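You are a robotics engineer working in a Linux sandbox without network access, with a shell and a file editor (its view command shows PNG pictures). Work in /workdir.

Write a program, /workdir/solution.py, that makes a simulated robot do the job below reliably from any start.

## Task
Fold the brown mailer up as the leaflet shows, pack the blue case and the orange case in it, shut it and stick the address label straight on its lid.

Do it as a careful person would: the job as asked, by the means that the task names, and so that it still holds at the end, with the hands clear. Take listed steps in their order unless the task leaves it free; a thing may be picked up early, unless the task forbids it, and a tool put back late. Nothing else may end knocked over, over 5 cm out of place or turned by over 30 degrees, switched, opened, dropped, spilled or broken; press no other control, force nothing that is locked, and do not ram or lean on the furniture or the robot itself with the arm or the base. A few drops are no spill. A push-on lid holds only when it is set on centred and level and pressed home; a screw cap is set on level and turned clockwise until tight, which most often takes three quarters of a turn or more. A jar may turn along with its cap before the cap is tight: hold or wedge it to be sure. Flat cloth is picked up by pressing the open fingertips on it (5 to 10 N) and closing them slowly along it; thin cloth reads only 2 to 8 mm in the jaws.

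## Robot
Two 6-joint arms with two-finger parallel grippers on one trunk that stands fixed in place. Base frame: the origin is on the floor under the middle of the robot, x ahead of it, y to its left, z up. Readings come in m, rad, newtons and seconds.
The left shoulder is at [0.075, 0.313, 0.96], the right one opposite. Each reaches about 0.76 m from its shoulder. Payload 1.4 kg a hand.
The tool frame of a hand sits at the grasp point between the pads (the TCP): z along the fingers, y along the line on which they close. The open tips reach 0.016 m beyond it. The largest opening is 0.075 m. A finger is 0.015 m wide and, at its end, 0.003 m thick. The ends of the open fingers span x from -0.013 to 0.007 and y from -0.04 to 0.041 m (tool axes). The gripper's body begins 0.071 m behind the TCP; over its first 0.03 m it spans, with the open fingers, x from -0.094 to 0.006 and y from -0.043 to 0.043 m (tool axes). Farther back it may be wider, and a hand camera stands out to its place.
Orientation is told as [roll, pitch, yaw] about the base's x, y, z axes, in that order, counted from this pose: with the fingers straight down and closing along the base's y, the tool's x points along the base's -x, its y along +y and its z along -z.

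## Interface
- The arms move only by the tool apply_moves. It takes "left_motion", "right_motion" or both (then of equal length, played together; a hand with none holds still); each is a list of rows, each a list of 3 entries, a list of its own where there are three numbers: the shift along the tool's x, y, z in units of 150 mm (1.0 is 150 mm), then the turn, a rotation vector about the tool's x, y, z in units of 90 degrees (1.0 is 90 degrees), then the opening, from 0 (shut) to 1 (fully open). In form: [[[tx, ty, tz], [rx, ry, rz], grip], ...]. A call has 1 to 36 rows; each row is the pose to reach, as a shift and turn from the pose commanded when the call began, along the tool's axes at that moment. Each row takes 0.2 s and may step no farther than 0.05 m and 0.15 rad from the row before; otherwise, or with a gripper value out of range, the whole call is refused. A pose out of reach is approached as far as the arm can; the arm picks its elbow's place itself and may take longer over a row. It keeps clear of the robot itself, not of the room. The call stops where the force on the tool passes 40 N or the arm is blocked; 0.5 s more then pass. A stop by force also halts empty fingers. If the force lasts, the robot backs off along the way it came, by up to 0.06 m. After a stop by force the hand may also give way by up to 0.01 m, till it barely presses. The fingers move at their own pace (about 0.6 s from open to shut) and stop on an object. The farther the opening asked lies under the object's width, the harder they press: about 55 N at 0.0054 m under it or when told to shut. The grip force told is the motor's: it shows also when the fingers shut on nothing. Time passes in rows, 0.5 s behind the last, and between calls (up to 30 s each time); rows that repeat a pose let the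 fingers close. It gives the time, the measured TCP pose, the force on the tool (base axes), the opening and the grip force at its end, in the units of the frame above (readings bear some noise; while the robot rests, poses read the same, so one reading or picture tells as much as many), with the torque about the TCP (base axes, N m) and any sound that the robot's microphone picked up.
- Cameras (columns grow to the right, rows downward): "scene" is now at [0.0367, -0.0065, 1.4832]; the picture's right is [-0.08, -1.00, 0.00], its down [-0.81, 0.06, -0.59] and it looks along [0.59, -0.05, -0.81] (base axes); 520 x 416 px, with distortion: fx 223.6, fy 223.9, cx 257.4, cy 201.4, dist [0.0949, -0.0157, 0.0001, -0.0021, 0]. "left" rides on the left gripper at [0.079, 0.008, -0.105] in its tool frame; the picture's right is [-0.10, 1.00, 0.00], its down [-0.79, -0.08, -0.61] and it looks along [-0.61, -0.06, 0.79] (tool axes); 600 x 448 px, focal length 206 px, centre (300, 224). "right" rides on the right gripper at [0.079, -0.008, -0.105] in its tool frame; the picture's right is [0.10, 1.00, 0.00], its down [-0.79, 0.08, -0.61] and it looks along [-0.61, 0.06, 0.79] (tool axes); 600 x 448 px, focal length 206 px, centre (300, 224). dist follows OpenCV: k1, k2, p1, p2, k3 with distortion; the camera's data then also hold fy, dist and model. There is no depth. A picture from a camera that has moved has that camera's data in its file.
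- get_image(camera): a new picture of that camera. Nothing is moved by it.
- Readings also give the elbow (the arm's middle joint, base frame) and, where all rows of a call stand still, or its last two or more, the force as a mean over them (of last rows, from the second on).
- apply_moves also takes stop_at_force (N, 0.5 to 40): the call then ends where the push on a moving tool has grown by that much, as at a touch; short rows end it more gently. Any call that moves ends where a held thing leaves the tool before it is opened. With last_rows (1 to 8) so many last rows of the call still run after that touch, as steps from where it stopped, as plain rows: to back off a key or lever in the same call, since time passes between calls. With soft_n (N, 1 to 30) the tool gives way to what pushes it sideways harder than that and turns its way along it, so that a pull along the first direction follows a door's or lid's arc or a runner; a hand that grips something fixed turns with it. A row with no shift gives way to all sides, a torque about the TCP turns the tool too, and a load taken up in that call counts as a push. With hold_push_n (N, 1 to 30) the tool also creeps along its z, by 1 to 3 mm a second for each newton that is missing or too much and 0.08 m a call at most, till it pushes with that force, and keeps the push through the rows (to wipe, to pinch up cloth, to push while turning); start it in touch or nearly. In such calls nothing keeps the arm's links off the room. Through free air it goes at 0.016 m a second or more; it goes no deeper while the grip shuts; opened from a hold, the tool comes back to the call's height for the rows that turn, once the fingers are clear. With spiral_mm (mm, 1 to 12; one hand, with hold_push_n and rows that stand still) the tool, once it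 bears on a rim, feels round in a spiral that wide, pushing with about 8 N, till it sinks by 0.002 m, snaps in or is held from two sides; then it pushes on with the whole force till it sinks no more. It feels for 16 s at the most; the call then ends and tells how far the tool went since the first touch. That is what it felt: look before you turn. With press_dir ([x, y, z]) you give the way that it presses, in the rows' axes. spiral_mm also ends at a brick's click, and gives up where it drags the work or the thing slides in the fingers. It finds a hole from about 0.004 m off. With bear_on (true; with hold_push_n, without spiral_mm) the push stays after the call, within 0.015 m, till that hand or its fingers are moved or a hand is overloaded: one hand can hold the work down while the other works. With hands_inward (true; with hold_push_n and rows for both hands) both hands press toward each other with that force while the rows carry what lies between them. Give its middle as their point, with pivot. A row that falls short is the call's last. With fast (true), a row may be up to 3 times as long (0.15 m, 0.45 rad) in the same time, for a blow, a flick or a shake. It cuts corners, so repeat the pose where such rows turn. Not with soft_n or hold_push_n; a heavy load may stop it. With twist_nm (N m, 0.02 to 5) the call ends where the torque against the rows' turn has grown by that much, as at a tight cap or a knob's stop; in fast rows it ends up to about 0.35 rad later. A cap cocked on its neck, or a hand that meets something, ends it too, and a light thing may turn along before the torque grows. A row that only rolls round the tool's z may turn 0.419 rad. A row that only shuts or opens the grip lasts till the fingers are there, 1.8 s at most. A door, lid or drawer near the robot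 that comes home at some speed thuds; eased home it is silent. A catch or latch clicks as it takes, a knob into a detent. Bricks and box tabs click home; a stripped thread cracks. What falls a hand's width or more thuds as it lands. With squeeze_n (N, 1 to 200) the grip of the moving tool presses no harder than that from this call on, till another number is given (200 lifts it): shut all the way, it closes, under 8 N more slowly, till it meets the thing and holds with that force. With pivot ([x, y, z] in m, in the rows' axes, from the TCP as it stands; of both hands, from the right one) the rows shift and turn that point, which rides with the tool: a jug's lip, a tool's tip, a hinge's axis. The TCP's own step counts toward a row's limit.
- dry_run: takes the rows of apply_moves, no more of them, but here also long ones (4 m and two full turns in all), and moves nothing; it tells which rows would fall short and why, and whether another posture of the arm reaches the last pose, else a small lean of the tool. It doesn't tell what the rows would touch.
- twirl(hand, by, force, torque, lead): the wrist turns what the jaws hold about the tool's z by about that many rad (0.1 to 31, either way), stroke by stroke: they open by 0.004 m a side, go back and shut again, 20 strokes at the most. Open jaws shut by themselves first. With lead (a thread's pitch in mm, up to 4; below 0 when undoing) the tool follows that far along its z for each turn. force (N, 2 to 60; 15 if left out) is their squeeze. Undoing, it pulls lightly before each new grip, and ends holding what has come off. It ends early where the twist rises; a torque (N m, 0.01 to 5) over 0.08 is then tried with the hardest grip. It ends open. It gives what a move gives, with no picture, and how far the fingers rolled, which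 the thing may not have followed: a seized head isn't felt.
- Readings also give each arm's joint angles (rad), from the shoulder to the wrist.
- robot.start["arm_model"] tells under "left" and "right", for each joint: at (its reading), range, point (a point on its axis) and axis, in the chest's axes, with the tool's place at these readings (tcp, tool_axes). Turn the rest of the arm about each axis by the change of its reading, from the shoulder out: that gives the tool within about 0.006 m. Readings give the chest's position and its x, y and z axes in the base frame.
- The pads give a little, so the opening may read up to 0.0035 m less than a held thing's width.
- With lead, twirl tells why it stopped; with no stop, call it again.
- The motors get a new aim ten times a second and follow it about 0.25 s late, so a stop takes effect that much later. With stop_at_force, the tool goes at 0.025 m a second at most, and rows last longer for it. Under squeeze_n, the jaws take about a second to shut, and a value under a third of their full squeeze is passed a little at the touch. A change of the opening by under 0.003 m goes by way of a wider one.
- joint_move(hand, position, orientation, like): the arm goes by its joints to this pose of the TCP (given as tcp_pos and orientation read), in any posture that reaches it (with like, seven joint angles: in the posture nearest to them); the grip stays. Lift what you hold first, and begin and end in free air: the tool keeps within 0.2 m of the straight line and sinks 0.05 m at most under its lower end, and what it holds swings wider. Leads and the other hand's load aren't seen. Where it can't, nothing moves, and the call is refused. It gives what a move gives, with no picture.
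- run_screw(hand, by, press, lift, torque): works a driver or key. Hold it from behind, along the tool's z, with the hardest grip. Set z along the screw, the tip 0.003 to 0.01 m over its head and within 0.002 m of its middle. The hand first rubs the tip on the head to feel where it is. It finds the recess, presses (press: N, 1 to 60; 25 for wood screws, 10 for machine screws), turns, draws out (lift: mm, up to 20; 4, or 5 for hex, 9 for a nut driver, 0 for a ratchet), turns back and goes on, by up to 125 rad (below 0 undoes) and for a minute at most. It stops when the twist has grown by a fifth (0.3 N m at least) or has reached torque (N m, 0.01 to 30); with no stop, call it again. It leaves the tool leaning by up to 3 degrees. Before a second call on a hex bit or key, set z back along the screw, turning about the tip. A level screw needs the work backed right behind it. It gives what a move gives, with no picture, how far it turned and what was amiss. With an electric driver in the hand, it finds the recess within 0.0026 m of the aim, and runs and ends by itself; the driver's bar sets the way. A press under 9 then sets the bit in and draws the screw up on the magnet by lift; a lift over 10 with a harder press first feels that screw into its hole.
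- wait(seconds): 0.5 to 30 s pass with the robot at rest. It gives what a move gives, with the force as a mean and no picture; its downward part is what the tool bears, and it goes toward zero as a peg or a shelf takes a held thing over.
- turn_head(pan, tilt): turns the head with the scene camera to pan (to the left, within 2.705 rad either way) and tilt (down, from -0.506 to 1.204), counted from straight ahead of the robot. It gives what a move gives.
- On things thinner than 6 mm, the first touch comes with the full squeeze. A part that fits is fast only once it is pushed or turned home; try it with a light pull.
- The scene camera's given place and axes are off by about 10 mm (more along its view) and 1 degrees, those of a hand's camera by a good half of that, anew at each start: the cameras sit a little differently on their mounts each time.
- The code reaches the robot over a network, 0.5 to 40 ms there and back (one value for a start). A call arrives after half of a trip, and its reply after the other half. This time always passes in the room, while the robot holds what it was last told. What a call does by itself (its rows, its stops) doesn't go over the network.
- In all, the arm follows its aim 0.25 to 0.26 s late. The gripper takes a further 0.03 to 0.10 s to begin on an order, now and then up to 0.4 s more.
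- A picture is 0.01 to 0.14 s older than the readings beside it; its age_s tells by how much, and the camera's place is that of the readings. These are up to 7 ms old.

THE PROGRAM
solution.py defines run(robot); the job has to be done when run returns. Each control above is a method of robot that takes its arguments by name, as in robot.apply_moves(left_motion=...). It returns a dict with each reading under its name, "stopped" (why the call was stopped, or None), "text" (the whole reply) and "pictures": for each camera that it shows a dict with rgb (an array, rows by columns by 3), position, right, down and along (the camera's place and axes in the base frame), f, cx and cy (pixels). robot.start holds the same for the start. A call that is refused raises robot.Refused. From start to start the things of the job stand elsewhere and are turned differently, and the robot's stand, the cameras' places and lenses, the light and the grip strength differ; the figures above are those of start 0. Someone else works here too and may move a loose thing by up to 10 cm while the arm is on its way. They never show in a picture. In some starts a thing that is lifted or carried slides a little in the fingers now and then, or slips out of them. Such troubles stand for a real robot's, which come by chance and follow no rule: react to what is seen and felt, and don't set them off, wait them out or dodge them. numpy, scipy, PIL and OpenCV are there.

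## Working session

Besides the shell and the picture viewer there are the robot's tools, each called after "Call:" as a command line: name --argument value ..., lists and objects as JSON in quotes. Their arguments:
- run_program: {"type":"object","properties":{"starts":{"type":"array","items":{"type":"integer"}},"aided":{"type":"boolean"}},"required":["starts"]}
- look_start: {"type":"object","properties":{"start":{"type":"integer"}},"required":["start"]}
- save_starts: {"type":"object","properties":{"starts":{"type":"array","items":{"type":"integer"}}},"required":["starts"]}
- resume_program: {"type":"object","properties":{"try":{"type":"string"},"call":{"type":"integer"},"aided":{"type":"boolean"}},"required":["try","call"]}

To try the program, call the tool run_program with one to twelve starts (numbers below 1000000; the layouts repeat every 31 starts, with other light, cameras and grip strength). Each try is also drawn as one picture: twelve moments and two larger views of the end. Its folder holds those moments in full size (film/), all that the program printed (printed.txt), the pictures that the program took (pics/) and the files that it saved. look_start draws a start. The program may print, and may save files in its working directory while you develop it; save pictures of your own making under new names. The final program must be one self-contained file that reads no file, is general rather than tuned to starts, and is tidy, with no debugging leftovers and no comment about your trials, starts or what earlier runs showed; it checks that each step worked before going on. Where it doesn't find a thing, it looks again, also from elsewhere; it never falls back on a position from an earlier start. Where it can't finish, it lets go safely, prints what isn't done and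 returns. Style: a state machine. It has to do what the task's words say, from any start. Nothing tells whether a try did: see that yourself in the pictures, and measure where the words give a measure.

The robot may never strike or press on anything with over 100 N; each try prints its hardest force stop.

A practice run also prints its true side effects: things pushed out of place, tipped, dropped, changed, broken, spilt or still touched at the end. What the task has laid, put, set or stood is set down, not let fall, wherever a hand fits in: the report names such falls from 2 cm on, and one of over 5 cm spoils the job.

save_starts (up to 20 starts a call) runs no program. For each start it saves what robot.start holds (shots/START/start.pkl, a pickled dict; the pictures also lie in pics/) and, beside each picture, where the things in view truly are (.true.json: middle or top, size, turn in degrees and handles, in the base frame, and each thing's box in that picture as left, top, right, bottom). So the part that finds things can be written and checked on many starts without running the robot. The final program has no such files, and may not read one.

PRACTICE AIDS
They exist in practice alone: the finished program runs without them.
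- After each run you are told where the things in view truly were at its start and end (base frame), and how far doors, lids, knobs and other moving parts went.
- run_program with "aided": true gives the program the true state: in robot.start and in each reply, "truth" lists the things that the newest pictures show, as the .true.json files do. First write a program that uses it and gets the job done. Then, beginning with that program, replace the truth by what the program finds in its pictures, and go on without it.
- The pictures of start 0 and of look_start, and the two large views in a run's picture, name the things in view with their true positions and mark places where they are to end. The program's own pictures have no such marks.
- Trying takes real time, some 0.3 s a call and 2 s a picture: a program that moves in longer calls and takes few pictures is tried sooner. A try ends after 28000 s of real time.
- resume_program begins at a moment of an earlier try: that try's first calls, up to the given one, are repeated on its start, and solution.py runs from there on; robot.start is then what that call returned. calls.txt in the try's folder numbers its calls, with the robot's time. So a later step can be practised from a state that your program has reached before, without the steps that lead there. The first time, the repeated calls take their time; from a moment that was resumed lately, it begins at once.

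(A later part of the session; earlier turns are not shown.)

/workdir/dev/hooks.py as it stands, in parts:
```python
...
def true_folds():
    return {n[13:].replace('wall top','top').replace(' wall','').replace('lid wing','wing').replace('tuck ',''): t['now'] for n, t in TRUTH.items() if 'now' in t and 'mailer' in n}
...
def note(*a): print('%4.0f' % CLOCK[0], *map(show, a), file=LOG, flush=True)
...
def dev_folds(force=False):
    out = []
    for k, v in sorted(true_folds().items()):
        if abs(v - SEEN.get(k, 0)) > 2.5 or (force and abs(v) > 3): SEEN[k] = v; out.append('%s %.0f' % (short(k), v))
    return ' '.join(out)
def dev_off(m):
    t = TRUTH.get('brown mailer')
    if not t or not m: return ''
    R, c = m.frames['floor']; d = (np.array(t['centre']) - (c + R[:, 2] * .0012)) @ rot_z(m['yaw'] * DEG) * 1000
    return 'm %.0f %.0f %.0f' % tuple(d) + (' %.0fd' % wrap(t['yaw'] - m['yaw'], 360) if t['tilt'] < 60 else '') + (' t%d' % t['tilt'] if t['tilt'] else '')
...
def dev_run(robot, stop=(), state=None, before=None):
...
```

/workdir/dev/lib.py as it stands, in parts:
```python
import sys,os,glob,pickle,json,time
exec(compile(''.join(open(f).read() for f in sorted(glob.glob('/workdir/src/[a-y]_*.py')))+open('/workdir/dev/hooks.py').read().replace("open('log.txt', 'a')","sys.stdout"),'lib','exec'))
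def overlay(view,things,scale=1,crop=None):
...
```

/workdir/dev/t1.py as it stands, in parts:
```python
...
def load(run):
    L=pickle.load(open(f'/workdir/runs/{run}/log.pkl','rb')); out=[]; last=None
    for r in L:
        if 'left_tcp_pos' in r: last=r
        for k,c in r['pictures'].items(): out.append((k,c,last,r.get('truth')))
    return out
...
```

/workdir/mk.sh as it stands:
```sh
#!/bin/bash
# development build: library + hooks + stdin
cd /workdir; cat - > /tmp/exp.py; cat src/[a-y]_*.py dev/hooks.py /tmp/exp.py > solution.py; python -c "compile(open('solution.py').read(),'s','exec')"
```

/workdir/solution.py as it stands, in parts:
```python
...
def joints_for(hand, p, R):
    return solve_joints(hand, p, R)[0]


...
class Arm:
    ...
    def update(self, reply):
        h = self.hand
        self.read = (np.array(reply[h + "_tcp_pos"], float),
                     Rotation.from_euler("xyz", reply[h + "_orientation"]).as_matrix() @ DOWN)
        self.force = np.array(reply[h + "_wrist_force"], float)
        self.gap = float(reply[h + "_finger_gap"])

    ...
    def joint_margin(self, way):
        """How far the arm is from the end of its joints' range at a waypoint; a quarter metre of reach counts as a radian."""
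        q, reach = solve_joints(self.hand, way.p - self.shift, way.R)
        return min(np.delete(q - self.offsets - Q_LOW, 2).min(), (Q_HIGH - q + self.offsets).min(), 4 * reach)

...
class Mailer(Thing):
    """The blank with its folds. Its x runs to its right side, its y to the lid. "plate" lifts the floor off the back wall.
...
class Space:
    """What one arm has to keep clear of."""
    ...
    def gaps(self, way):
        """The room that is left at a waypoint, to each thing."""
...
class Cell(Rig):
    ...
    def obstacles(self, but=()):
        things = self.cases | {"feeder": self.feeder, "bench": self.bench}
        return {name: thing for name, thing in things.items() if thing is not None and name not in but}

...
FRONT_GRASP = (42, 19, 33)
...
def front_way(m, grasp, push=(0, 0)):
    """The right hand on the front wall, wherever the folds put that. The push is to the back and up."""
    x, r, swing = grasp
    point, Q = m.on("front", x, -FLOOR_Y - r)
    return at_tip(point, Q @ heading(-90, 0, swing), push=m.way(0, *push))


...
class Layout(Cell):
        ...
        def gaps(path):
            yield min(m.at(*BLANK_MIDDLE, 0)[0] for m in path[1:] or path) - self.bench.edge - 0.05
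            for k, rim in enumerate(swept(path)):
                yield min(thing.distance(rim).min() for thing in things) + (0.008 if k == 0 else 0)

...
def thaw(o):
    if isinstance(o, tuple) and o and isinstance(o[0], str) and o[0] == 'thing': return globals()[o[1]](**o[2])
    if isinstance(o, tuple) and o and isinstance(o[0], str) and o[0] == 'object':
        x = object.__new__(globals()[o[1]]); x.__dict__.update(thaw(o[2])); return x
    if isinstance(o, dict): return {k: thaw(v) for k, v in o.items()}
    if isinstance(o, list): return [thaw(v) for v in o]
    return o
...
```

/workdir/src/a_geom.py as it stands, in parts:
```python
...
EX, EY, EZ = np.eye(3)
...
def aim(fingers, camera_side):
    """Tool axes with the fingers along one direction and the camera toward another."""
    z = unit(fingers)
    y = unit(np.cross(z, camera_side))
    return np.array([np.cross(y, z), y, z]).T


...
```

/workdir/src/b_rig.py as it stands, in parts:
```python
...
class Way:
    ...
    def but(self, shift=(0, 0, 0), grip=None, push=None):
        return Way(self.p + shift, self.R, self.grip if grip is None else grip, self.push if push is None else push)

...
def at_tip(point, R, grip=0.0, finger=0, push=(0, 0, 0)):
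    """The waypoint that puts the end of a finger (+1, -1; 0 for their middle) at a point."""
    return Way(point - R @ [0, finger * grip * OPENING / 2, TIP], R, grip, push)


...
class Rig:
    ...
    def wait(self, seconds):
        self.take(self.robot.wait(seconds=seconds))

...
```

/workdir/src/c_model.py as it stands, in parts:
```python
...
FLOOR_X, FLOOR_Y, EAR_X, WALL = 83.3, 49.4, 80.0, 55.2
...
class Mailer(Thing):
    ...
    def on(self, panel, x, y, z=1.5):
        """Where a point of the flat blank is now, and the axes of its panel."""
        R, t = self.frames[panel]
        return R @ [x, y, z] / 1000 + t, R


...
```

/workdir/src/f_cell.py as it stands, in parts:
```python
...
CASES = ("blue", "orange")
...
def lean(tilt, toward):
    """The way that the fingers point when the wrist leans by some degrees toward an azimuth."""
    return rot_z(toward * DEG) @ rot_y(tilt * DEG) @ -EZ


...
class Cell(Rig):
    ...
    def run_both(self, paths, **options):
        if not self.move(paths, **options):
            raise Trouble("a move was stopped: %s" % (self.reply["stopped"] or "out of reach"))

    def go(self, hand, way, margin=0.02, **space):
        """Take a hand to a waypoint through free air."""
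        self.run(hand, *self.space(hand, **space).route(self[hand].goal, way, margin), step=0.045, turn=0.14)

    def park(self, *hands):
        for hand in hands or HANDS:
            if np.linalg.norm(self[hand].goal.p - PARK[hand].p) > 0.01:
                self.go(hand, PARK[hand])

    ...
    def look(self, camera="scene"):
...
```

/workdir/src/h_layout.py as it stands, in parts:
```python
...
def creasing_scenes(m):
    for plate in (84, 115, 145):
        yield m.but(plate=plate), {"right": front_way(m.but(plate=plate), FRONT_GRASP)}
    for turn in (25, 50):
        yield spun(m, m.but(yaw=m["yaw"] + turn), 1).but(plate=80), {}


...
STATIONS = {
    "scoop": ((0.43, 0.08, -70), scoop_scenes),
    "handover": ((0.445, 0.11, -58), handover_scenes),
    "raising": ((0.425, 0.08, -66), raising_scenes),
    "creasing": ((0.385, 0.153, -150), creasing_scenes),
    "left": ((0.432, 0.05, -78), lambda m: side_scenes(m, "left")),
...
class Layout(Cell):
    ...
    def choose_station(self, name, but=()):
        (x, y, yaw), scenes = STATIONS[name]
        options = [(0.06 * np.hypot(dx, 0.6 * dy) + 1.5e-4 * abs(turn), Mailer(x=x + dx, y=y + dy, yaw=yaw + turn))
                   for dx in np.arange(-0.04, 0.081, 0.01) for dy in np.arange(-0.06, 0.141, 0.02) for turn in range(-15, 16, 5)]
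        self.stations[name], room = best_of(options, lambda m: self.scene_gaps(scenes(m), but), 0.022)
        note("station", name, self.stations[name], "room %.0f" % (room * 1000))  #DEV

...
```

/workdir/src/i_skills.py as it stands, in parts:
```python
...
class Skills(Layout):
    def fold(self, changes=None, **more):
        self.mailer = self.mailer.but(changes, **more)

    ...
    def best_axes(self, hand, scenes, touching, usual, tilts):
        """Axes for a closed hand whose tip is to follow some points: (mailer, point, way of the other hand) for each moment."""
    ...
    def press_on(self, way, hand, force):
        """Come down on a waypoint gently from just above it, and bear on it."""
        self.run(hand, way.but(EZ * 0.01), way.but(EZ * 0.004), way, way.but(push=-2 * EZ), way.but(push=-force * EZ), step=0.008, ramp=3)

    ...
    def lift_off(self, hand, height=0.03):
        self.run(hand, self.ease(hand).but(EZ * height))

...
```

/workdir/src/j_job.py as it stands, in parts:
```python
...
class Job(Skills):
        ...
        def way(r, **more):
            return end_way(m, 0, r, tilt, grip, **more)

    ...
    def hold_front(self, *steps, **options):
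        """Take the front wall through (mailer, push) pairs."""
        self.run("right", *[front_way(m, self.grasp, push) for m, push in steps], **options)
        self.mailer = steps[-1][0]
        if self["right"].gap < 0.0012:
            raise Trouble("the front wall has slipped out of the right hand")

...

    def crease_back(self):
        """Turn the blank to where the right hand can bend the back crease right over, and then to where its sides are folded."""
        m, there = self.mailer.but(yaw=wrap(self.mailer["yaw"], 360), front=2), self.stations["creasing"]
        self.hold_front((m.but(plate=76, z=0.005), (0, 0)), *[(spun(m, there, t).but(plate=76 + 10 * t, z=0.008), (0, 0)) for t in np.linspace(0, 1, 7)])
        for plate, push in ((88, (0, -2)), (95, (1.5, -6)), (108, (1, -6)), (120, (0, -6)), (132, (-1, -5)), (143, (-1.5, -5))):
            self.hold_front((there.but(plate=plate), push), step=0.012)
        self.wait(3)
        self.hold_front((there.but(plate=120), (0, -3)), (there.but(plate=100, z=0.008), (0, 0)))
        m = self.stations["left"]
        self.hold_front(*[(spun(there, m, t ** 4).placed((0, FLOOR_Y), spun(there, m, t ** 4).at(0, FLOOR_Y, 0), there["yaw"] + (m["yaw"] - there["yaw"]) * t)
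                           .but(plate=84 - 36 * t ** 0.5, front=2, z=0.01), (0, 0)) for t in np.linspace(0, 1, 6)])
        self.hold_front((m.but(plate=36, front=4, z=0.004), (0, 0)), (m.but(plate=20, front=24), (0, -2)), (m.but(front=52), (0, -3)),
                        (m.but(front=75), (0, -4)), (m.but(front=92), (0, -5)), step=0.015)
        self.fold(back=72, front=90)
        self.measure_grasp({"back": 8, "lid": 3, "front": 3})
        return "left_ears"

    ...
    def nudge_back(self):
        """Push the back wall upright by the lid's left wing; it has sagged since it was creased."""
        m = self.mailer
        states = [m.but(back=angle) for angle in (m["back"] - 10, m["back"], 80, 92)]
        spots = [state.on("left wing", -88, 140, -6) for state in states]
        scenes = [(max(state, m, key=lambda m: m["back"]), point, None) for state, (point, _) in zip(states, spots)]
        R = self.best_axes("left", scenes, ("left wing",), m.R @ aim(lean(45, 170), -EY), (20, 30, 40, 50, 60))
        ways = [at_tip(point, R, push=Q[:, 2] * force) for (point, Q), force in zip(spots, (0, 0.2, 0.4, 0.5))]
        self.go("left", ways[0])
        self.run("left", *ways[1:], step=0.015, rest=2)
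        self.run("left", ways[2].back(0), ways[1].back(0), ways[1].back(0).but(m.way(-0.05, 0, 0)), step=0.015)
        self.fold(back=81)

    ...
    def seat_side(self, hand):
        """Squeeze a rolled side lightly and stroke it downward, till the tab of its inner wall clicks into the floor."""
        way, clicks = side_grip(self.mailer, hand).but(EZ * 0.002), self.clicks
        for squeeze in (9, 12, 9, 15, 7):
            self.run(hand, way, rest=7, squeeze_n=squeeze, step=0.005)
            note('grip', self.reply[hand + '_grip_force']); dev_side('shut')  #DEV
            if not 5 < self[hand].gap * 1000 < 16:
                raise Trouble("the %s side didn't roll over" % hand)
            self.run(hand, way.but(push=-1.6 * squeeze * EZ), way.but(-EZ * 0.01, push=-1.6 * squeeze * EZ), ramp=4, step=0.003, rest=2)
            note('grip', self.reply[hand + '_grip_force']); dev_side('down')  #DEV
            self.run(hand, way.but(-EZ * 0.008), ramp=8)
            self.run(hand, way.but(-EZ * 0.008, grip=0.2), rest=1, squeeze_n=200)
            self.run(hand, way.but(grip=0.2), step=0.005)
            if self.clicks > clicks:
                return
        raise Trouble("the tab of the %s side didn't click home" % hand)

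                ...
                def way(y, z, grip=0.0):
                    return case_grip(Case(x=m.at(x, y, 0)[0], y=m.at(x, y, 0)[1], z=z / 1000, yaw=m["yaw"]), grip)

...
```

```bash
cd /workdir && ./l 13 | tail -n +25
```

```text
 358 grip 45.000
 358   side shut 89.9 69.5 110.5 end 4.2
 361   .seat_side l(-80 -4 8) lag(-0 -4 2) g9.4  | m -5 -2 -0 1d
 361 grip 11.100
 361   side down 90.1 67.7 112.3 end 4.4
 362   .seat_side l(-79 -2 8) lag(1 -2 0) g9.3  | m -5 -2 -0 1d
 363   .seat_side l(-76 1 10) lag(4 1 2) g15.0 lt 64 | m -5 -2 -0 1d
 364   .seat_side l(-76 1 15) lag(4 1 -1) g15.1  | m -5 -2 1 1d
 366   .seat_side l(-79 1 15) lag(1 1 -1) g8.7 li 115 | m -5 -2 1 1d
 366 grip 31.400
 366   side shut 90.2 64.5 115.3 end 4.7
 369   .seat_side l(-82 -3 13) lag(-2 -3 7) g8.7  | m -5 -2 -0 1d
 369 grip 31.700
 369   side down 90.2 64.5 115.4 end 4.7
 370   .seat_side l(-79 1 15) lag(1 1 7) g8.7  | m -5 -2 -0 1d
 371   .seat_side l(-76 2 15) lag(4 2 7) g14.5 li 111 | m -5 -2 -0 1d
 372   .seat_side l(-76 2 15) lag(4 2 -1) g14.5  | m -5 -2 -0 1d
 375   .seat_side l(-79 2 15) lag(1 2 -1) g9.0 li 116 | m -5 -2 1 1d
 375 grip 5.800
 375   side shut 90.2 64.1 115.7 end 4.7
 378   .seat_side l(-81 -1 6) lag(-1 -1 -0) g9.0 lt 66 | m -6 -2 -0 1d
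 378 grip 6.100
 378   side down 90.1 66.4 113.5 end 4.5
 378   .seat_side l(-79 1 7) lag(1 1 -1) g9.1  | m -6 -2 -0 1d
 379   .seat_side l(-80 1 7) lag(0 1 -1) g15.2 li 113 | m -6 -2 -0 1d
 380   .seat_side l(-76 3 17) lag(4 3 1) g15.4 li 110 lt 62 | m -6 -2 1 1d
 383   .seat_side l(-78 2 17) lag(2 2 1) g8.3 li 116 | m -6 -2 1 1d
 383 grip 31.300
 383   side shut 90.3 63.9 115.9 end 4.7
 386   .seat_side l(-85 -2 10) lag(-5 -2 4) g8.3  | m -6 -2 -0 1d
 386 grip 31.900
 386   side down 90.3 64.1 115.7 end 4.7
 387   .seat_side l(-78 2 17) lag(2 2 9) g8.3  | m -6 -2 -0 1d
 388   .seat_side l(-76 4 17) lag(4 4 9) g14.8 li 110 | m -6 -2 -0 1d
 389   .seat_side l(-76 4 17) lag(4 4 1) g14.8  | m -6 -2 1 1d
 392   .seat_side l(-78 3 17) lag(2 3 1) g9.0 li 116 | m -6 -2 1 1d
 392 grip 8.400
 392   side shut 90.3 63.9 115.8 end 4.7
 394   .seat_side l(-80 3 9) lag(-0 3 3) g9.1 lt 66 | m -6 -2 -0 1d
 394 grip 8.400
 394   side down 90.1 66.4 113.5 end 4.5
 395   .seat_side l(-78 3 10) lag(2 3 2) g9.1  | m -6 -2 -0 1d
 396   .seat_side l(-76 4 11) lag(4 4 3) g15.1 li 110 | m -6 -2 -0 1d
 397   .seat_side l(-77 5 16) lag(3 5 0) g15.1 lt 63 | m -6 -2 1 1d
 397 FAIL Trouble("the tab of the left side didn't click home") [('left_side', 1879), ('seat_side', 1866)] back 80 front 90 lbe 89 lfe 89 li 110 lo 90 lt 63
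```

```bash
cd /workdir && python - <<'E'
p='src/j_job.py'; s=open(p).read()
s=s.replace('(m["back"] - 10, m["back"], 80, 92)]','(m["back"] - 10, m["back"], 84, 99)]').replace('zip(spots, (0, 0.2, 0.4, 0.5))','zip(spots, (0, 0.2, 0.5, 0.8))')
s=s.replace('''        self.run("left", *ways[1:], step=0.015, rest=2)
''','''        self.run("left", *ways[1:], step=0.015, rest=6)
        note(true_folds())  #DEV
''')
s=s.replace('for squeeze in (9, 12, 9, 15, 7):','for squeeze in (7, 7, 9):')
s=s.replace('way.but(push=-1.6 * squeeze * EZ), way.but(-EZ * 0.01, push=-1.6 * squeeze * EZ)','way.but(push=-14 * EZ), way.but(-EZ * 0.01, push=-14 * EZ)')
open(p,'w').write(s)
E
sed -i "s/if abs(v - SEEN.get(k, 0)) > 2.5/if abs(v - SEEN.get(k, 0)) > (1.5 if k == 'back' else 2.5)/" dev/hooks.py
./mk.sh <<'E'
def run(robot): dev_run(robot)
E
```

```text
(no output)
```

Call:
resume_program --try "087_start13" --call 168 --aided true

```text
start 13: the program ran to its end; ended at 380 s after 37 calls; force stops 0; side effects: pin mailer front is still touched; pin mailer left side is still touched; pin mailer left inner is still touched; picture: runs/090_start13/film.png
truly, at the start (base frame, m): brown mailer middle [0.431, -0.007, 0.741], turned -88.0 degrees; blue case middle [0.578, 0.268, 0.748], turned 11.0 degrees; brown mailer inside top [0.435, -0.006, 0.743], turned -88.0 degrees; orange case middle [0.593, 0.175, 0.748], turned 90.0 degrees; address label middle [0.512, -0.339, 0.815], turned -79.0 degrees; brown mailer right front ear middle [0.359, -0.11, 0.741], turned to -0.0 degrees (shut 90.0, open 0.0); brown mailer right outer wall middle [0.434, -0.118, 0.741], turned to -0.0 degrees (shut 90.0, open 0.0); brown mailer front wall middle [0.354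, -0.009, 0.741], turned to 0.0 degrees (shut 90.0, open 0.0); brown mailer right wall top middle [0.435, -0.148, 0.741], turned to -0.0 degrees (shut 90.0, open 0.0); brown mailer left front ear middle [0.352, 0.092, 0.741], turned to -0.0 degrees (shut 90.0, open 0.0); brown mailer right inner wall middle [0.436, -0.178, 0.741], turned to -0.0 degrees (shut 90.0, open 0.0); brown mailer left inner wall middle [0.426, 0.165, 0.741], turned to -0.0 degrees (shut 90.0, open 0.0); brown mailer left wall top middle [0.427, 0.135, 0.741], turned to -0.0 degrees (shut 90.0, open 0.0); brown mailer left outer wall middle [0.428, 0.104, 0.741], turned to -0.0 degrees (shut 90.0, open 0.0); brown mailer right back ear middle [0.51, -0.106, 0.741], turned to 0.0 degrees (shut 90.0, open 0.0); brown mailer back wall middle [0.508, -0.004, 0.741], turned to -0.0 degrees (shut 90.0, open 0.0)
truly, at the end (base frame, m): brown mailer middle [0.446, 0.005, 0.742], turned -73.0 degrees; blue case middle [0.6, 0.302, 0.748], turned -89.0 degrees; brown mailer inside top [0.45, 0.006, 0.743], turned -73.0 degrees; orange case middle [0.515, 0.334, 0.748], turned 147.0 degrees; brown mailer left inner wall middle [0.424, 0.075, 0.773], turned to 111.2 degrees (shut 90.0, open 0.0); brown mailer left outer wall middle [0.421, 0.084, 0.769], turned to 89.7 degrees (shut 90.0, open 0.0); brown mailer left front ear middle [0.396, 0.073, 0.768], turned to 89.4 degrees (shut 90.0, open 0.0); brown mailer left wall top middle [0.422, 0.081, 0.798], turned to 61.3 degrees (shut 90.0, open 0.0); brown mailer left back ear middle [0.454, 0.091, 0.771], turned to 89.4 degrees (shut 90.0, open 0.0); brown mailer right front ear middle [0.429, -0.107, 0.768], turned to 0.6 degrees (shut 90.0,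 open 0.0); brown mailer front wall middle [0.399, -0.01, 0.769], turned to 89.7 degrees (shut 90.0, open 0.0); brown mailer right outer wall middle [0.479, -0.102, 0.742], turned to 0.1 degrees (shut 90.0, open 0.0); brown mailer back wall middle [0.498, 0.021, 0.769], turned to 79.6 degrees (shut 90.0, open 0.0); brown mailer left lid wing middle [0.484, 0.112, 0.843], turned to 1.4 degrees (shut 90.0, open 0.0); brown mailer right wall top middle [0.488, -0.131, 0.742], turned to 0.8 degrees (shut 90.0, open 0.0); brown mailer right back ear middle [0.527, -0.076, 0.767], turned to 0.2 degrees (shut 90.0, open 0.0)
truly, parts that move: brown mailer right front ear turns from 90 (shut) to 0 (open) degrees: -0 at the start, -0 to 0.6 on the way, 0.6 at the end; brown mailer right outer wall turns from 90 (shut) to 0 (open) degrees: -0 at the start, -0 to 0.1 on the way, 0.1 at the end; brown mailer front wall turns from 90 (shut) to 0 (open) degrees: 0 at the start, 0 to 91.6 on the way, 89.7 at the end; brown mailer right wall top turns from 90 (shut) to 0 (open) degrees: -0 at the start, -0 to 0.9 on the way, 0.8 at the end; brown mailer left front ear turns from 90 (shut) to 0 (open) degrees: -0 at the start, -0 to 90.1 on the way, 89.4 at the end; brown mailer right inner wall turns from 90 (shut) to 0 (open) degrees: -0 at the start, -0 to 0.7 on the way, 0.6 at the end; brown mailer left inner wall turns from 90 (shut) to 0 (open) degrees: -0 at the start, -0.8 to 117.7 on the way, 111.2 at the end; brown mailer left wall top turns from 90 (shut) to 0 (open) degrees: -0 at the start, -1 to 77.7 on the way, 61.3 at the end
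```

```bash
cd /workdir && ./l 13 | tail -n +12
```

```text
 338   .nudge_back l(-89 48 91) lag(-1 5 -1) g0.1 lbe 88 lw 6 | m -5 -3 -0 1d
 338 {'right front ear': 0.6, 'front': 89.8, 'left front ear': 85.6, 'left outer': 40.5, 'left top': 1.4, 'left back ear': 87.5, 'left inner': 1.4, 'right outer': 0.1, 'right top': 0.8, 'left wing': 5.6, 'right back ear'
 340   .nudge_back l(-138 90 82) lag(-0 -0 -0) g0.1 back 78 lbe 84 lw 2 | m -5 -3 -0 1d
 346   .left_side l(-169 -7 52) lag(-0 1 -1) g0.1  | m -5 -3 -0 1d
 348   .stand_side l(-83 -7 102) lag(5 1 0) g0.1 lbe 89 lfe 89 lo 89 | m -5 -3 -0 1d
 349   .roll_side l(-64 -8 98) lag(1 0 1) g0.1 li 13 lt 17 | m -5 -3 -0 1d
 350   .roll_side l(-62 -8 82) lag(10 -0 2) g44.9 lt 52 | m -5 -3 -0 1d
 351   .roll_side l(-61 -7 69) lag(12 1 1) g59.7 li 29 lt 55 | m -5 -3 -0 1d
 352   .roll_side l(-61 -8 55) lag(10 0 -4) g58.8 li 36 lt 67 | m -5 -3 -0 1d
 353   .roll_side l(-61 -9 44) lag(9 -1 -4) g53.0 li 39 lt 78 | m -5 -3 -0 1d
 354   .roll_side l(-65 -10 34) lag(3 -2 -4) g37.3 lbe 94 li 62 lt 74 | m -5 -3 -0 1d
 355   .roll_side l(-69 -8 26) lag(3 0 2) g31.6 li 77 | m -5 -3 -0 1d
 356   .roll_side l(-71 -5 18) lag(3 3 2) g25.3 lbe 91 li 92 lt 68 | m -5 -3 -0 1d
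 359   .seat_side l(-79 -4 16) lag(1 -4 0) g9.7 li 112 | m -5 -3 -0 1d
 359 grip 8.600
 359   side shut 90.0 67.5 111.7 end 4.4
 361   .seat_side l(-80 -5 6) lag(0 -5 -0) g9.3 li 116 lt 63 | m -5 -3 -0 1d
 361 grip 7.300
 361   side down 90.3 63.4 116.3 end 4.8
 362   .seat_side l(-78 -3 7) lag(2 -3 -1) g9.3  | m -5 -3 -0 1d
 363   .seat_side l(-78 -0 9) lag(2 -0 1) g15.2 back 79 | m -5 -3 -0 1d
 364   .seat_side l(-75 0 15) lag(5 0 -1) g15.5 li 112 lt 60 | m -5 -3 1 1d
 367   .seat_side l(-79 1 15) lag(1 1 -1) g9.1 li 118 | m -5 -3 1 1d
 367 grip 10.000
 367   side shut 90.4 62.0 117.7 end 4.9
 369   .seat_side l(-80 -1 6) lag(-0 -1 -0) g9.0 li 115 lt 65 | m -6 -2 -0 1d
 369 grip 8.100
 369   side down 90.2 65.0 114.8 end 4.6
 370   .seat_side l(-78 0 6) lag(2 0 -2) g9.0  | m -6 -2 1 1d
 371   .seat_side l(-76 3 10) lag(4 3 2) g14.8 li 112 lt 61 | m -6 -2 -0 1d
 372   .seat_side l(-76 3 15) lag(4 3 -1) g14.8  | m -6 -2 -0 1d
 375   .seat_side l(-79 3 16) lag(1 3 -0) g9.1 li 117 | m -6 -2 -0 1d
 375 grip 10.500
 375   side shut 90.3 62.5 117.2 end 4.9
 377   .seat_side l(-80 2 11) lag(-0 2 5) g9.2 lt 64 | m -6 -2 -0 1d
 377 grip 12.000
 377   side down 90.3 64.0 115.7 end 4.7
 378   .seat_side l(-77 2 12) lag(3 2 4) g9.2  | m -6 -2 -0 1d
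 379   .seat_side l(-78 3 12) lag(2 3 4) g14.9 li 114 | m -6 -2 -0 1d
 380   .seat_side l(-76 3 16) lag(4 3 0) g14.9 lt 61 | m -6 -2 1 1d
 380 FAIL Trouble("the tab of the left side didn't click home") [('left_side', 1880), ('seat_side', 1867)] back 80 front 90 lbe 89 lfe 89 li 111 lo 90 lt 61
```

```bash
cd /workdir && cat dev/lib.py | head -30; cat > /tmp/a.py <<'E'
import sys; sys.path.insert(0,'dev')
exec(open('solution.py').read().split('def run(robot)')[0].replace("open('log.txt', 'a')","sys.stdout"))
d=pickle.load(open('runs/087_start13/at_crease_back.pkl','rb')); job=object.__new__(Job); job.__dict__.update(thaw(d))
for x,y,yaw in ((.385,.133,-150),(.385,.133,-165),(.385,.10,-165),(.36,.13,-165),(.385,.13,-180),(.42,.1,-180),(.42,.1,-165),(.385,.07,-180)):
    m=Mailer(x=x,y=y,yaw=yaw); o=[]
    for plate in (84,115,145,155,162):
        w=front_way(m.but(plate=plate),FRONT_GRASP); g=Space(job['right'],job.obstacles()).gaps(w)
        k=min((k for k in g if k!='joints'),key=g.get)
        o.append('%d: j%.2f %s%.0f'%(plate,job['right'].joint_margin(w),k[:5],g[k]*1000))
    print(x,y,yaw,*o, np.degrees(joints_for('right',w.p,w.R)))
E
python /tmp/a.py; grep -n "back" runs/058_start13/log.txt | cut -c1-170 | head -30
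```

```text
import sys,os,glob,pickle,json,time
exec(compile(''.join(open(f).read() for f in sorted(glob.glob('/workdir/src/[a-y]_*.py')))+open('/workdir/dev/hooks.py').read().replace("open('log.txt', 'a')","sys.stdout"),'lib','exec'))
def overlay(view,things,scale=1,crop=None):
    im=cv2.resize(np.uint8(np.clip(view.rgb[...,::-1]*(0.7+0.3*view.open[...,None]),0,255)),None,fx=scale,fy=scale,interpolation=cv2.INTER_CUBIC); U=[]
    for t,col in things:
        i,p,n=skyline(view,t,rim_of(t)); u=(view.project(carried(t.slabs(),i,p))+.5)*scale-.5 if len(i) else []; U+=list(u)
        for q in u: cv2.circle(im,tuple(np.int32(q*8)),5,col,-1,cv2.LINE_AA,3)
    if crop and U:
        U=np.array(U); c=(U.min(0)+U.max(0))/2; s=max(np.ptp(U[:,0])/crop[0],np.ptp(U[:,1])/crop[1])*1.25; s=max(s,.6)
        im=cv2.warpAffine(im,np.array([[1/s,0,crop[0]/2-c[0]/s],[0,1/s,crop[1]/2-c[1]/s]]),crop,flags=cv2.INTER_AREA)
    elif crop: im=cv2.resize(im,crop)
    return im
def sheet(ims,n=5,f='/workdir/my/a.png',names=None):
    ims=[i.copy() for i in ims]
    for i,t in zip(ims,names or []): cv2.putText(i,str(t),(3,14),0,.45,(0,255,0),1)
    while len(ims)%n: ims.append(ims[0]*0)
    cv2.imwrite(f,np.vstack([np.hstack(ims[i:i+n]) for i in range(0,len(ims),n)]))
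def rundir(n): return sorted(glob.glob('/workdir/runs/%03d_*'%n[0]+str(n[1]) if isinstance(n,tuple) else '/workdir/runs/%03d_*'%n))[0]
def load_views(d):
    out=[]
    with open(d+'/views.pkl','rb') as f:
        while True:
            try: r=pickle.load(f)
            except EOFError: return out
            v=object.__new__(View); v.__dict__.update(r['view']); v.rgb=np.float32(cv2.imdecode(v.rgb,-1)); v.open=np.float32(cv2.imdecode(v.open,-1)); r['view']=v; out.append(r)
def load_cell(path,cls=None):
    c=object.__new__(cls or globals().get('Job',Cell)); c.__dict__.update(thaw(pickle.load(open(path,'rb')))); return c
0.385 0.133 -150 84: j0.43 trunk65 115: j0.67 table105 145: j0.61 table66 155: j0.45 table48 162: j0.34 table23 [ 13.4  56.4 110.2 -35.3  23.1  41. ]
0.385 0.133 -165 84: j0.35 trunk40 115: j0.82 trunk65 145: j0.67 table66 155: j0.51 table48 162: j0.26 table23 [ 15.8  54.  135.  -74.   37.8  59.7]
0.385 0.1 -165 84: j0.46 trunk40 115: j0.87 trunk65 145: j0.63 table66 155: j0.57 table48 162: j0.32 table23 [ 10.   52.8 136.6 -70.7  32.6  55.2]
0.36 0.13 -165 84: j0.40 trunk37 115: j0.87 trunk40 145: j0.56 trunk59 155: j0.41 table48 162: j0.15 table23 [ 16.6  53.9 140.7 -80.   38.5  60.3]
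0.385 0.13 -180 84: j0.24 trunk37 115: j0.87 trunk26 145: j0.37 trunk26 155: j0.03 trunk26 162: j-0.26 table23 [  24.5   59.1  151.9 -103.6   60.    71. ]
0.42 0.1 -180 84: j0.29 trunk61 115: j0.88 trunk61 145: j0.45 trunk61 155: j0.17 table48 162: j-0.10 table23 [ 15.4  56.6 147.5 -94.7  51.4  67.6]
0.42 0.1 -165 84: j0.39 trunk75 115: j0.79 trunk100 145: j0.76 table66 155: j0.59 table48 162: j0.46 table23 [  9.   53.8 128.2 -62.5  31.8  54.3]
0.385 0.07 -180 84: j0.45 trunk37 115: j0.69 trunk26 145: j0.27 trunk26 155: j0.02 trunk24 162: j-0.27 trunk21 [  10.4   59.6  155.7 -104.4   46.6   65.3]
1:held r tip [ 43.5 132.2  69.2] lag [ 0.7 -3.7  2.3] F [-1.  0.  5.] g2 back 139 front -1.9 lid 6.6 rbe -3.3 | m -3 87 0 z36 t146
2:held r tip [ 43.6 131.7  69.2] lag [ 0.8 -4.1  2.3] F [-1.  1.  5.] g2 back 139 front -1.9 lid 6.6 rbe -3.3 | m -3 86 0 z36 t146
3:held r tip [ 43.7 131.5  69.3] lag [ 0.9 -4.4  2.4] F [-1.  1.  5.] g2 back 139 front -1.9 lid 6.6 rbe -3.2 | m -3 86 0 z36 t146
4:back r tip [ 43.9  68.6 117.2] lag [1.3 0.3 0.8] F [1. 1. 0.] g2 back 96 front 0.4 | m -2 60 0 z57 t99
5:spin r tip [-60.4 -54.4 117.4] lag [ 0.2 -1.6 -1.9] F [ 1. -1. -1.] g2 back 83 front 0.5 | m -69 -10 -72 z56 t85
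6:spin r tip [-75.6 -67.7 108.4] lag [-0.9 -1.2 -3.6] F [ 1. -1. -0.] g2 back 72 front -0.4 | m -82 -18 -58 z50 t70
7:spin r tip [-66.7 -75.4 103.8] lag [-0.5 -1.  -2.8] F [-1.  0. -0.] g2 back 72 front -0.4 | m -80 -25 -44 z47 t64
8:spin r tip [-47.  -76.8  99.3] lag [-0.2 -2.3 -2.4] F [-2.  2. -1.] g2 back 72 front -0.7 | m -72 -29 -29 z45 t59
9:spin r tip [-10.6 -61.5  94.4] lag [ 2.  -1.2 -2.5] F [ 1. -1.  1.] g2 back 72 front -0.8 | m -45 -17 -15 z43 t55
10:spin r tip [ 42.6 -25.2  90.1] lag [-0.1 -2.1 -2.1] F [-0. -0. -1.] g2 back 72 front -0.9 | m -1 13 0 z42 t51
11:up r tip [ 40.5 -46.3  10.3] lag [-2.2  2.6 -0.9] F [-0. -1.  3.] g2 back 72 front 90 | m -5 6 0 
13:held r tip [ 40.7 -46.   10.5] lag [-2.   2.9 -0.7] F [ 0. -2.  5.] g2 back 72 front 90 | m -5 6 0 
14:held r tip [ 40.7 -46.   10.5] lag [-2.   2.9 -0.7] F [-1. -1.  5.] g2 back 72 front 90 | m -5 6 0 
```

```bash
cd /workdir && python - <<'E'
p='src/j_job.py'; s=open(p).read()
s=s.replace('''(132, (-1, -5)), (143, (-1.5, -5))):
            self.hold_front((there.but(plate=plate), push), step=0.012)
        self.wait(3)
''','''(132, (-1, -5)), (145, (-2, -5)), (158, (-3, -5))):
            self.hold_front((there.but(plate=plate), push), step=0.012)
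        self.wait(1)
        self.look(); note(true_folds().get('back'), true_folds().get('lid'), dev_off(self.mailer))  #DEV
''')
s=s.replace('self.fold(back=72, front=90)','self.fold(back=78, front=90)')
s=s.replace('''        note(true_folds())  #DEV
''','')
s=s.replace('(m["back"] - 10, m["back"], 84, 99)]','(m["back"] - 10, m["back"], 86, 96)]').replace('step=0.015, rest=6)','step=0.015, rest=2)').replace('self.fold(back=81)','self.fold(back=85)')
open(p,'w').write(s)
p='src/h_layout.py'; s=open(p).read()
s=s.replace('for plate in (84, 115, 145):','for plate in (84, 115, 145, 160):')
open(p,'w').write(s)
E
./mk.sh <<'E'
def again(job):
    for name in list(STATIONS)[1:]: job.choose_station(name, but=CASES)
def run(robot): dev_run(robot, before=again)
E
```

```text
(no output)
```

Call:
resume_program --try "079_start13" --call 89 --aided true

```text
start 13: the program ran to its end; ended at 380 s after 118 calls; force stops 0; side effects: pin mailer front is still touched; pin mailer left side is still touched; pin mailer left inner is still touched; picture: runs/091_start13/film.png
truly, at the start (base frame, m): brown mailer middle [0.431, -0.007, 0.741], turned -88.0 degrees; blue case middle [0.578, 0.268, 0.748], turned 11.0 degrees; brown mailer inside top [0.435, -0.006, 0.743], turned -88.0 degrees; orange case middle [0.593, 0.175, 0.748], turned 90.0 degrees; address label middle [0.512, -0.339, 0.815], turned -79.0 degrees; brown mailer right front ear middle [0.359, -0.11, 0.741], turned to -0.0 degrees (shut 90.0, open 0.0); brown mailer right outer wall middle [0.434, -0.118, 0.741], turned to -0.0 degrees (shut 90.0, open 0.0); brown mailer front wall middle [0.354, -0.009, 0.741], turned to 0.0 degrees (shut 90.0, open 0.0); brown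 mailer right wall top middle [0.435, -0.148, 0.741], turned to -0.0 degrees (shut 90.0, open 0.0); brown mailer left front ear middle [0.352, 0.092, 0.741], turned to -0.0 degrees (shut 90.0, open 0.0); brown mailer right inner wall middle [0.436, -0.178, 0.741], turned to -0.0 degrees (shut 90.0, open 0.0); brown mailer left inner wall middle [0.426, 0.165, 0.741], turned to -0.0 degrees (shut 90.0, open 0.0); brown mailer left wall top middle [0.427, 0.135, 0.741], turned to -0.0 degrees (shut 90.0, open 0.0); brown mailer left outer wall middle [0.428, 0.104, 0.741], turned to -0.0 degrees (shut 90.0, open 0.0); brown mailer right back ear middle [0.51, -0.106, 0.741], turned to 0.0 degrees (shut 90.0, open 0.0); brown mailer back wall middle [0.508, -0.004, 0.741], turned to -0.0 degrees (shut 90.0, open 0.0)
truly, at the end (base frame, m): brown mailer middle [0.45, 0.006, 0.742], turned -73.0 degrees; blue case middle [0.6, 0.302, 0.748], turned -89.0 degrees; brown mailer inside top [0.454, 0.007, 0.743], turned -73.0 degrees; orange case middle [0.515, 0.334, 0.748], turned 147.0 degrees; address label middle [0.512, -0.339, 0.815], turned -79.0 degrees; brown mailer left inner wall middle [0.429, 0.077, 0.773], turned to 109.5 degrees (shut 90.0, open 0.0); brown mailer left outer wall middle [0.426, 0.086, 0.769], turned to 89.6 degrees (shut 90.0, open 0.0); brown mailer left front ear middle [0.4, 0.074, 0.768], turned to 89.4 degrees (shut 90.0, open 0.0); brown mailer left wall top middle [0.427, 0.083, 0.798], turned to 63.0 degrees (shut 90.0, open 0.0); brown mailer left back ear middle [0.459, 0.092, 0.771], turned to 89.4 degrees (shut 90.0, open 0.0); brown mailer right front ear middle [0.432, -0.106, 0.767], turned to 0.5 degrees (shut 90.0, open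 0.0); brown mailer front wall middle [0.402, -0.009, 0.769], turned to 89.2 degrees (shut 90.0, open 0.0); brown mailer right outer wall middle [0.482, -0.101, 0.742], turned to 0.7 degrees (shut 90.0, open 0.0); brown mailer back wall middle [0.502, 0.021, 0.769], turned to 80.3 degrees (shut 90.0, open 0.0); brown mailer left lid wing middle [0.482, 0.111, 0.844], turned to 1.4 degrees (shut 90.0, open 0.0); brown mailer right wall top middle [0.491, -0.13, 0.742], turned to 0.8 degrees (shut 90.0, open 0.0)
truly, parts that move: brown mailer right front ear turns from 90 (shut) to 0 (open) degrees: -0 at the start, -0 to 0.6 on the way, 0.5 at the end; brown mailer right outer wall turns from 90 (shut) to 0 (open) degrees: -0 at the start, -2.1 to 2.5 on the way, 0.7 at the end; brown mailer front wall turns from 90 (shut) to 0 (open) degrees: 0 at the start, -6.2 to 91.9 on the way, 89.2 at the end; brown mailer right wall top turns from 90 (shut) to 0 (open) degrees: -0 at the start, -0.1 to 1 on the way, 0.8 at the end; brown mailer left front ear turns from 90 (shut) to 0 (open) degrees: -0 at the start, -0.9 to 154.8 on the way, 89.4 at the end; brown mailer right inner wall turns from 90 (shut) to 0 (open) degrees: -0 at the start, -0 to 0.8 on the way, 0.7 at the end; brown mailer left inner wall turns from 90 (shut) to 0 (open) degrees: -0 at the start, -4.1 to 113.5 on the way, 109.5 at the end; brown mailer left wall top turns from 90 (shut) to 0 (open) degrees: -0 at the start, -2.8 to 75.4 on the way, 63 at the end
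```

```bash
cd /workdir && ./l 13 | sed -n '/STATE crease_back/,$p' | grep -v follow
```

```text
 252 STATE crease_back #45 at <x 432 y 46 yaw -66 plate 82 front 3 lid 0> back 72 front 7 lbe -4 lo 5 cpu 6
 258   .hold_front r(-49 -46 119) lag(4 2 -7) g2.1 back 68 front 11 lid 5 | m -45 -41 7 t74
 258   .hold_front r(43 44 113) lag(-2 -1 -4) g2.1 front 15 lid 2 | m -3 6 -7 t71
 259   .hold_front r(43 61 117) lag(-2 2 -1) g2.1 back 77 | m -4 12 3 t79
 260   .hold_front r(42 89 115) lag(-3 4 3) g2.0 back 93 front 12 | m -5 21 2 t94
 262   .hold_front r(41 116 108) lag(-4 9 5) g2.1 back 109 front 8 lo 2 | m -5 23 0 t110
 263   .hold_front r(40 131 82) lag(-5 4 -6) g2.1 back 136 front -6 | m -5 5 -8 t136
 264   .hold_front r(39 145 72) lag(-6 0 3) g2.1 back 138 front -2 lid 8 | m -4 2 -1 t147
 265   .hold_front r(42 157 55) lag(-3 -0 10) g2.1 back 140 front -5 lid 24 rbe -4 | m 1 -2 8 t164
 266 140.400 23.600 m 1 -8 18 t164
 269   .hold_front r(43 69 121) lag(-2 -1 -3) g2.1 back 94 front -1 lid 8 rbe -0 | m -1 -46 36 t100
 274   .hold_front r(67 184 95) lag(-1 -1 -3) g2.1 back 70 | m 15 88 -15 77d t49
 277   .hold_front r(42 -41 18) lag(-3 8 -1) g2.2 front 89 | m -9 -7 -46 0d
 277   fit n206/0.87 m -5 -3 1 1d back 74(70) lid 2(8) front 90(89)
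 277 grasp [45.6 16.2 30.1]
 277 STATE left_ears #59 at <x 442 y -3 yaw -74 front 90 back 74 lid 2> back 70 front 89 lbe -4 lid 8 cpu 6
 278   .hold_front r(47 -50 17) lag(2 -2 -1) g2.0  | m -5 -3 -0 1d
 278 axes left left back ear room 8 off 19
 286   .go l(-106 79 22) lag(-3 1 1) g0.1 lbe 3 | m -6 -3 -0 1d
 287   .overbend l(-108 46 33) lag(2 -1 2) g0.1 lbe 27 | m -6 -3 -0 1d
 297   .overbend l(-117 18 54) lag(-2 0 0) g0.1 lbe 84 | m -6 -3 -0 1d
 297 axes left left front ear room 10 off 34
 304   .overbend l(-110 -39 28) lag(0 -1 -0) g0.1 front 92 lfe 27 | m -6 -3 -0 1d
 314   .overbend l(-111 -13 53) lag(-1 2 -1) g0.1 lfe 88 | m -6 -3 -0 1d
 314   fit n157/0.80 m -6 -3 -0 1d back 74(70) lid 3(7)
 314 STATE left_side #81 at <x 443 y -3 yaw -74 front 92 back 74 lid 3> back 70 front 92 lbe 84 lfe 88 lo 4 lid 7 cpu 9
 320   .ease r(45 -49 19) lag(-1 -0 1) g2.0  | m -6 -2 1 1d
 321   .under_side r(45 -43 56) lag(-1 6 -2) g2.0 front 68 | m -5 1 19 1d t22
 322   .under_side l(-182 -20 12) lag(-1 0 -1) g0.1  | m -5 1 19 1d t22
 324   .under_side l(-172 -9 46) lag(2 -1 1) g0.1 r(45 -40 16) lag(-0 9 -2) g2.0 front 89 li 7 lo 22 lt 8 | m -7 10 -0 1d
 324   fit n197/0.80 m -6 -3 -0 1d back 74(70) lo 24(22) li 13(7)
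 328   .stand_side l(-84 -9 102) lag(3 -1 0) g0.1 lbe 88 lo 86 | m -6 -3 -0 1d
 331   .left_side l(-204 -9 77) lag(-1 -1 0) g0.1 li 1 lo 41 lt 1 | m -6 -3 -0 1d
 331 axes left left wing room 12 off 15
 336   .go l(-87 93 79) lag(1 -2 -1) g0.1 lbe 84 | m -6 -3 -0 1d
 338   .nudge_back l(-89 51 93) lag(-1 5 0) g0.1 lw 6 | m -6 -3 -0 1d
 340   .nudge_back l(-139 80 84) lag(-1 -1 -3) g0.1 back 79 lw 2 | m -6 -3 -0 1d
 345   .left_side l(-169 -9 52) lag(0 -1 -1) g0.1  | m -6 -3 -0 1d
 348   .stand_side l(-83 -7 102) lag(4 1 0) g0.1 lbe 89 lo 88 | m -6 -3 -0 1d
 349   .roll_side l(-63 -7 97) lag(2 1 1) g0.1 lfe 90 li 13 lt 19 | m -6 -3 -0 1d
 350   .roll_side l(-72 -8 78) lag(-0 0 -2) g44.4 lt 54 | m -6 -3 -0 1d
 352   .roll_side l(-71 -7 66) lag(2 1 -2) g59.3 li 26 lt 61 | m -6 -3 -0 1d
 352   .roll_side l(-70 -8 56) lag(1 0 -2) g59.3 li 40 | m -6 -3 -0 1d
 353   .roll_side l(-67 -8 43) lag(4 -0 -4) g53.1 li 57 | m -6 -3 -0 1d
 354   .roll_side l(-64 -9 32) lag(3 -1 -6) g39.4 li 62 lt 74 | m -6 -3 -0 1d
 355   .roll_side l(-70 -7 25) lag(1 1 0) g30.0 lbe 92 li 76 | m -6 -3 -0 1d
 356   .roll_side l(-73 -6 15) lag(1 2 -0) g25.5 li 90 | m -6 -3 -0 1d
 359   .seat_side l(-79 -3 14) lag(1 -3 -2) g9.0 li 111 lt 69 | m -6 -3 -0 1d
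 359 grip 17.000
 359   side shut 90.0 69.3 110.7 end 4.2
 361   .seat_side l(-80 -5 13) lag(-0 -5 7) g9.0  | m -6 -3 -0 1d
 361 grip 17.300
 361   side down 90.0 69.8 110.3 end 4.1
 362   .seat_side l(-79 -3 14) lag(1 -3 6) g9.0 back 80 | m -6 -3 -0 1d
 363   .seat_side l(-77 1 15) lag(3 1 7) g14.9 li 107 lt 66 | m -6 -3 -0 1d
 364   .seat_side l(-77 1 15) lag(3 1 -1) g14.9  | m -6 -3 1 1d
 367   .seat_side l(-79 1 16) lag(1 1 -0) g8.8 li 113 | m -6 -3 1 1d
 367 grip 31.500
 367   side shut 90.1 67.1 112.9 end 4.4
 369   .seat_side l(-80 -1 15) lag(0 -1 9) g8.8  | m -6 -3 -0 1d
 369 grip 32.300
 369   side down 90.1 67.1 112.8 end 4.4
 370   .seat_side l(-79 1 16) lag(1 1 8) g8.8  | m -6 -3 -0 1d
 371   .seat_side l(-76 2 16) lag(4 2 8) g14.8 li 108 | m -6 -3 -0 1d
 372   .seat_side l(-76 3 16) lag(4 3 0) g14.8  | m -6 -3 1 1d
 374   .seat_side l(-79 2 16) lag(1 2 -0) g8.7 li 114 | m -6 -3 -0 1d
 374 grip 12.900
 374   side shut 90.1 66.4 113.5 end 4.5
 377   .seat_side l(-80 1 7) lag(-0 1 1) g8.8 li 111 lt 69 | m -6 -3 -0 1d
 377 grip 10.400
 377   side down 90.0 69.3 110.7 end 4.2
 378   .seat_side l(-79 3 8) lag(1 3 0) g8.8  | m -6 -3 -0 1d
 379   .seat_side l(-78 4 9) lag(2 4 1) g15.0 lt 65 | m -6 -3 -0 1d
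 380   .seat_side l(-77 4 15) lag(3 4 -1) g15.1  | m -6 -3 1 1d
 380 FAIL Trouble("the tab of the left side didn't click home") [('left_side', 1880), ('seat_side', 1867)] back 80 front 89 lbe 89 lfe 89 li 110 lo 90 lt 63 lid 7
```

```bash
cd /workdir && python - <<'E'
p='src/j_job.py'; s=open(p).read()
a=s.index('        for plate, push in ((88, (0, -2))')
b=s.index('        self.hold_front((there.but(plate=120), (0, -3))')
s=s[:a]+'''        for plate, push in ((88, (0, -2)), (95, (1.5, -6)), (108, (1, -6)), (120, (0, -6)), (132, (-1, -5)), (143, (-1.5, -4))):
            self.hold_front((there.but(plate=plate), push), step=0.012)
        self.flatten_back(there.but(plate=146), there.but(plate=158))
'''+s[b:]
a=s.index('    def crease_back(self):')
s=s[:a]+'''    def flatten_back(self, m, flat):
        """Hold the back crease down with the left hand while the right one bends it the last of the way."""
        start, end = (state.on("floor", -25, FLOOR_Y - 24, 0)[0] for state in (m, flat))
        scenes = [(state, point + EZ * 0.002, front_way(state, self.grasp)) for state, point in ((m, start), (flat, end))]
        R = self.best_axes("left", scenes, ("floor", "back", "table"), aim(lean(15, 135), -EX), (0, 15, 28))
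        self.go("left", at_tip(start + EZ * 0.035, R))
        self.press_on(at_tip(start, R), "left", 5)
        self.run_both({"left": at_tip(end, R, push=-6 * EZ), "right": front_way(flat, self.grasp, (0, -1))}, step=0.008, rest=3)
        self.look(); note(true_folds().get('back'), true_folds().get('lid'), dev_off(self.mailer))  #DEV
        self.lift_off("left", 0.06)
        self.park("left")

'''+s[a:]
open(p,'w').write(s)
E
./mk.sh <<'E'
def again(job):
    for name in list(STATIONS)[1:]: job.choose_station(name, but=CASES)
def run(robot): dev_run(robot, before=again)
E
```

```text
(no output)
```

Call:
resume_program --try "079_start13" --call 89 --aided true

```text
start 13: the program ran to its end; ended at 374 s after 108 calls; force stops 0; side effects: pin mailer front is still touched; pin mailer left side is still touched; pin mailer left inner is still touched; picture: runs/092_start13/film.png
truly, at the start (base frame, m): brown mailer middle [0.431, -0.007, 0.741], turned -88.0 degrees; blue case middle [0.578, 0.268, 0.748], turned 11.0 degrees; brown mailer inside top [0.435, -0.006, 0.743], turned -88.0 degrees; orange case middle [0.593, 0.175, 0.748], turned 90.0 degrees; address label middle [0.512, -0.339, 0.815], turned -79.0 degrees; brown mailer right front ear middle [0.359, -0.11, 0.741], turned to -0.0 degrees (shut 90.0, open 0.0); brown mailer right outer wall middle [0.434, -0.118, 0.741], turned to -0.0 degrees (shut 90.0, open 0.0); brown mailer front wall middle [0.354, -0.009, 0.741], turned to 0.0 degrees (shut 90.0, open 0.0); brown mailer right wall top middle [0.435, -0.148, 0.741], turned to -0.0 degrees (shut 90.0, open 0.0); brown mailer left front ear middle [0.352, 0.092, 0.741], turned to -0.0 degrees (shut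 90.0, open 0.0); brown mailer right inner wall middle [0.436, -0.178, 0.741], turned to -0.0 degrees (shut 90.0, open 0.0); brown mailer left inner wall middle [0.426, 0.165, 0.741], turned to -0.0 degrees (shut 90.0, open 0.0); brown mailer left wall top middle [0.427, 0.135, 0.741], turned to -0.0 degrees (shut 90.0, open 0.0); brown mailer left outer wall middle [0.428, 0.104, 0.741], turned to -0.0 degrees (shut 90.0, open 0.0); brown mailer right back ear middle [0.51, -0.106, 0.741], turned to 0.0 degrees (shut 90.0, open 0.0); brown mailer back wall middle [0.508, -0.004, 0.741], turned to -0.0 degrees (shut 90.0, open 0.0)
truly, at the end (base frame, m): brown mailer middle [0.447, 0.003, 0.741], turned -73.0 degrees; blue case middle [0.6, 0.302, 0.748], turned -89.0 degrees; brown mailer inside top [0.451, 0.004, 0.743], turned -73.0 degrees; orange case middle [0.515, 0.334, 0.748], turned 147.0 degrees; address label middle [0.512, -0.339, 0.815], turned -79.0 degrees; brown mailer left inner wall middle [0.426, 0.07, 0.771], turned to 77.6 degrees (shut 90.0, open 0.0); brown mailer left outer wall middle [0.422, 0.083, 0.769], turned to 88.8 degrees (shut 90.0, open 0.0); brown mailer left front ear middle [0.396, 0.072, 0.768], turned to 89.3 degrees (shut 90.0, open 0.0); brown mailer left wall top middle [0.423, 0.081, 0.797], turned to 87.1 degrees (shut 90.0, open 0.0); brown mailer left back ear middle [0.453, 0.089, 0.77], turned to 89.2 degrees (shut 90.0, open 0.0); brown mailer right front ear middle [0.429, -0.108, 0.767], turned to 0.2 degrees (shut 90.0, open 0.0); brown mailer front wall middle [0.399, -0.011, 0.769], turned to 89.6 degrees (shut 90.0, open 0.0); brown mailer right outer wall middle [0.479, -0.103, 0.742], turned to 0.7 degrees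 (shut 90.0, open 0.0); brown mailer back wall middle [0.497, 0.019, 0.769], turned to 83.7 degrees (shut 90.0, open 0.0); brown mailer left lid wing middle [0.477, 0.109, 0.844], turned to 1.5 degrees (shut 90.0, open 0.0); brown mailer right wall top middle [0.489, -0.132, 0.742], turned to 0.8 degrees (shut 90.0, open 0.0)
truly, parts that move: brown mailer right front ear turns from 90 (shut) to 0 (open) degrees: -0 at the start, -0 to 0.3 on the way, 0.2 at the end; brown mailer right outer wall turns from 90 (shut) to 0 (open) degrees: -0 at the start, -1.5 to 2.4 on the way, 0.7 at the end; brown mailer front wall turns from 90 (shut) to 0 (open) degrees: 0 at the start, -6.2 to 91.8 on the way, 89.6 at the end; brown mailer right wall top turns from 90 (shut) to 0 (open) degrees: -0 at the start, -0.1 to 1 on the way, 0.8 at the end; brown mailer left front ear turns from 90 (shut) to 0 (open) degrees: -0 at the start, -1.3 to 153.7 on the way, 89.3 at the end; brown mailer right inner wall turns from 90 (shut) to 0 (open) degrees: -0 at the start, -0 to 0.7 on the way, 0.6 at the end; brown mailer left inner wall turns from 90 (shut) to 0 (open) degrees: -0 at the start, -4 to 77.6 on the way, 77.6 at the end; brown mailer left wall top turns from 90 (shut) to 0 (open) degrees: -0 at the start, -2.8 to 93.4 on the way, 87.1 at the end
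```

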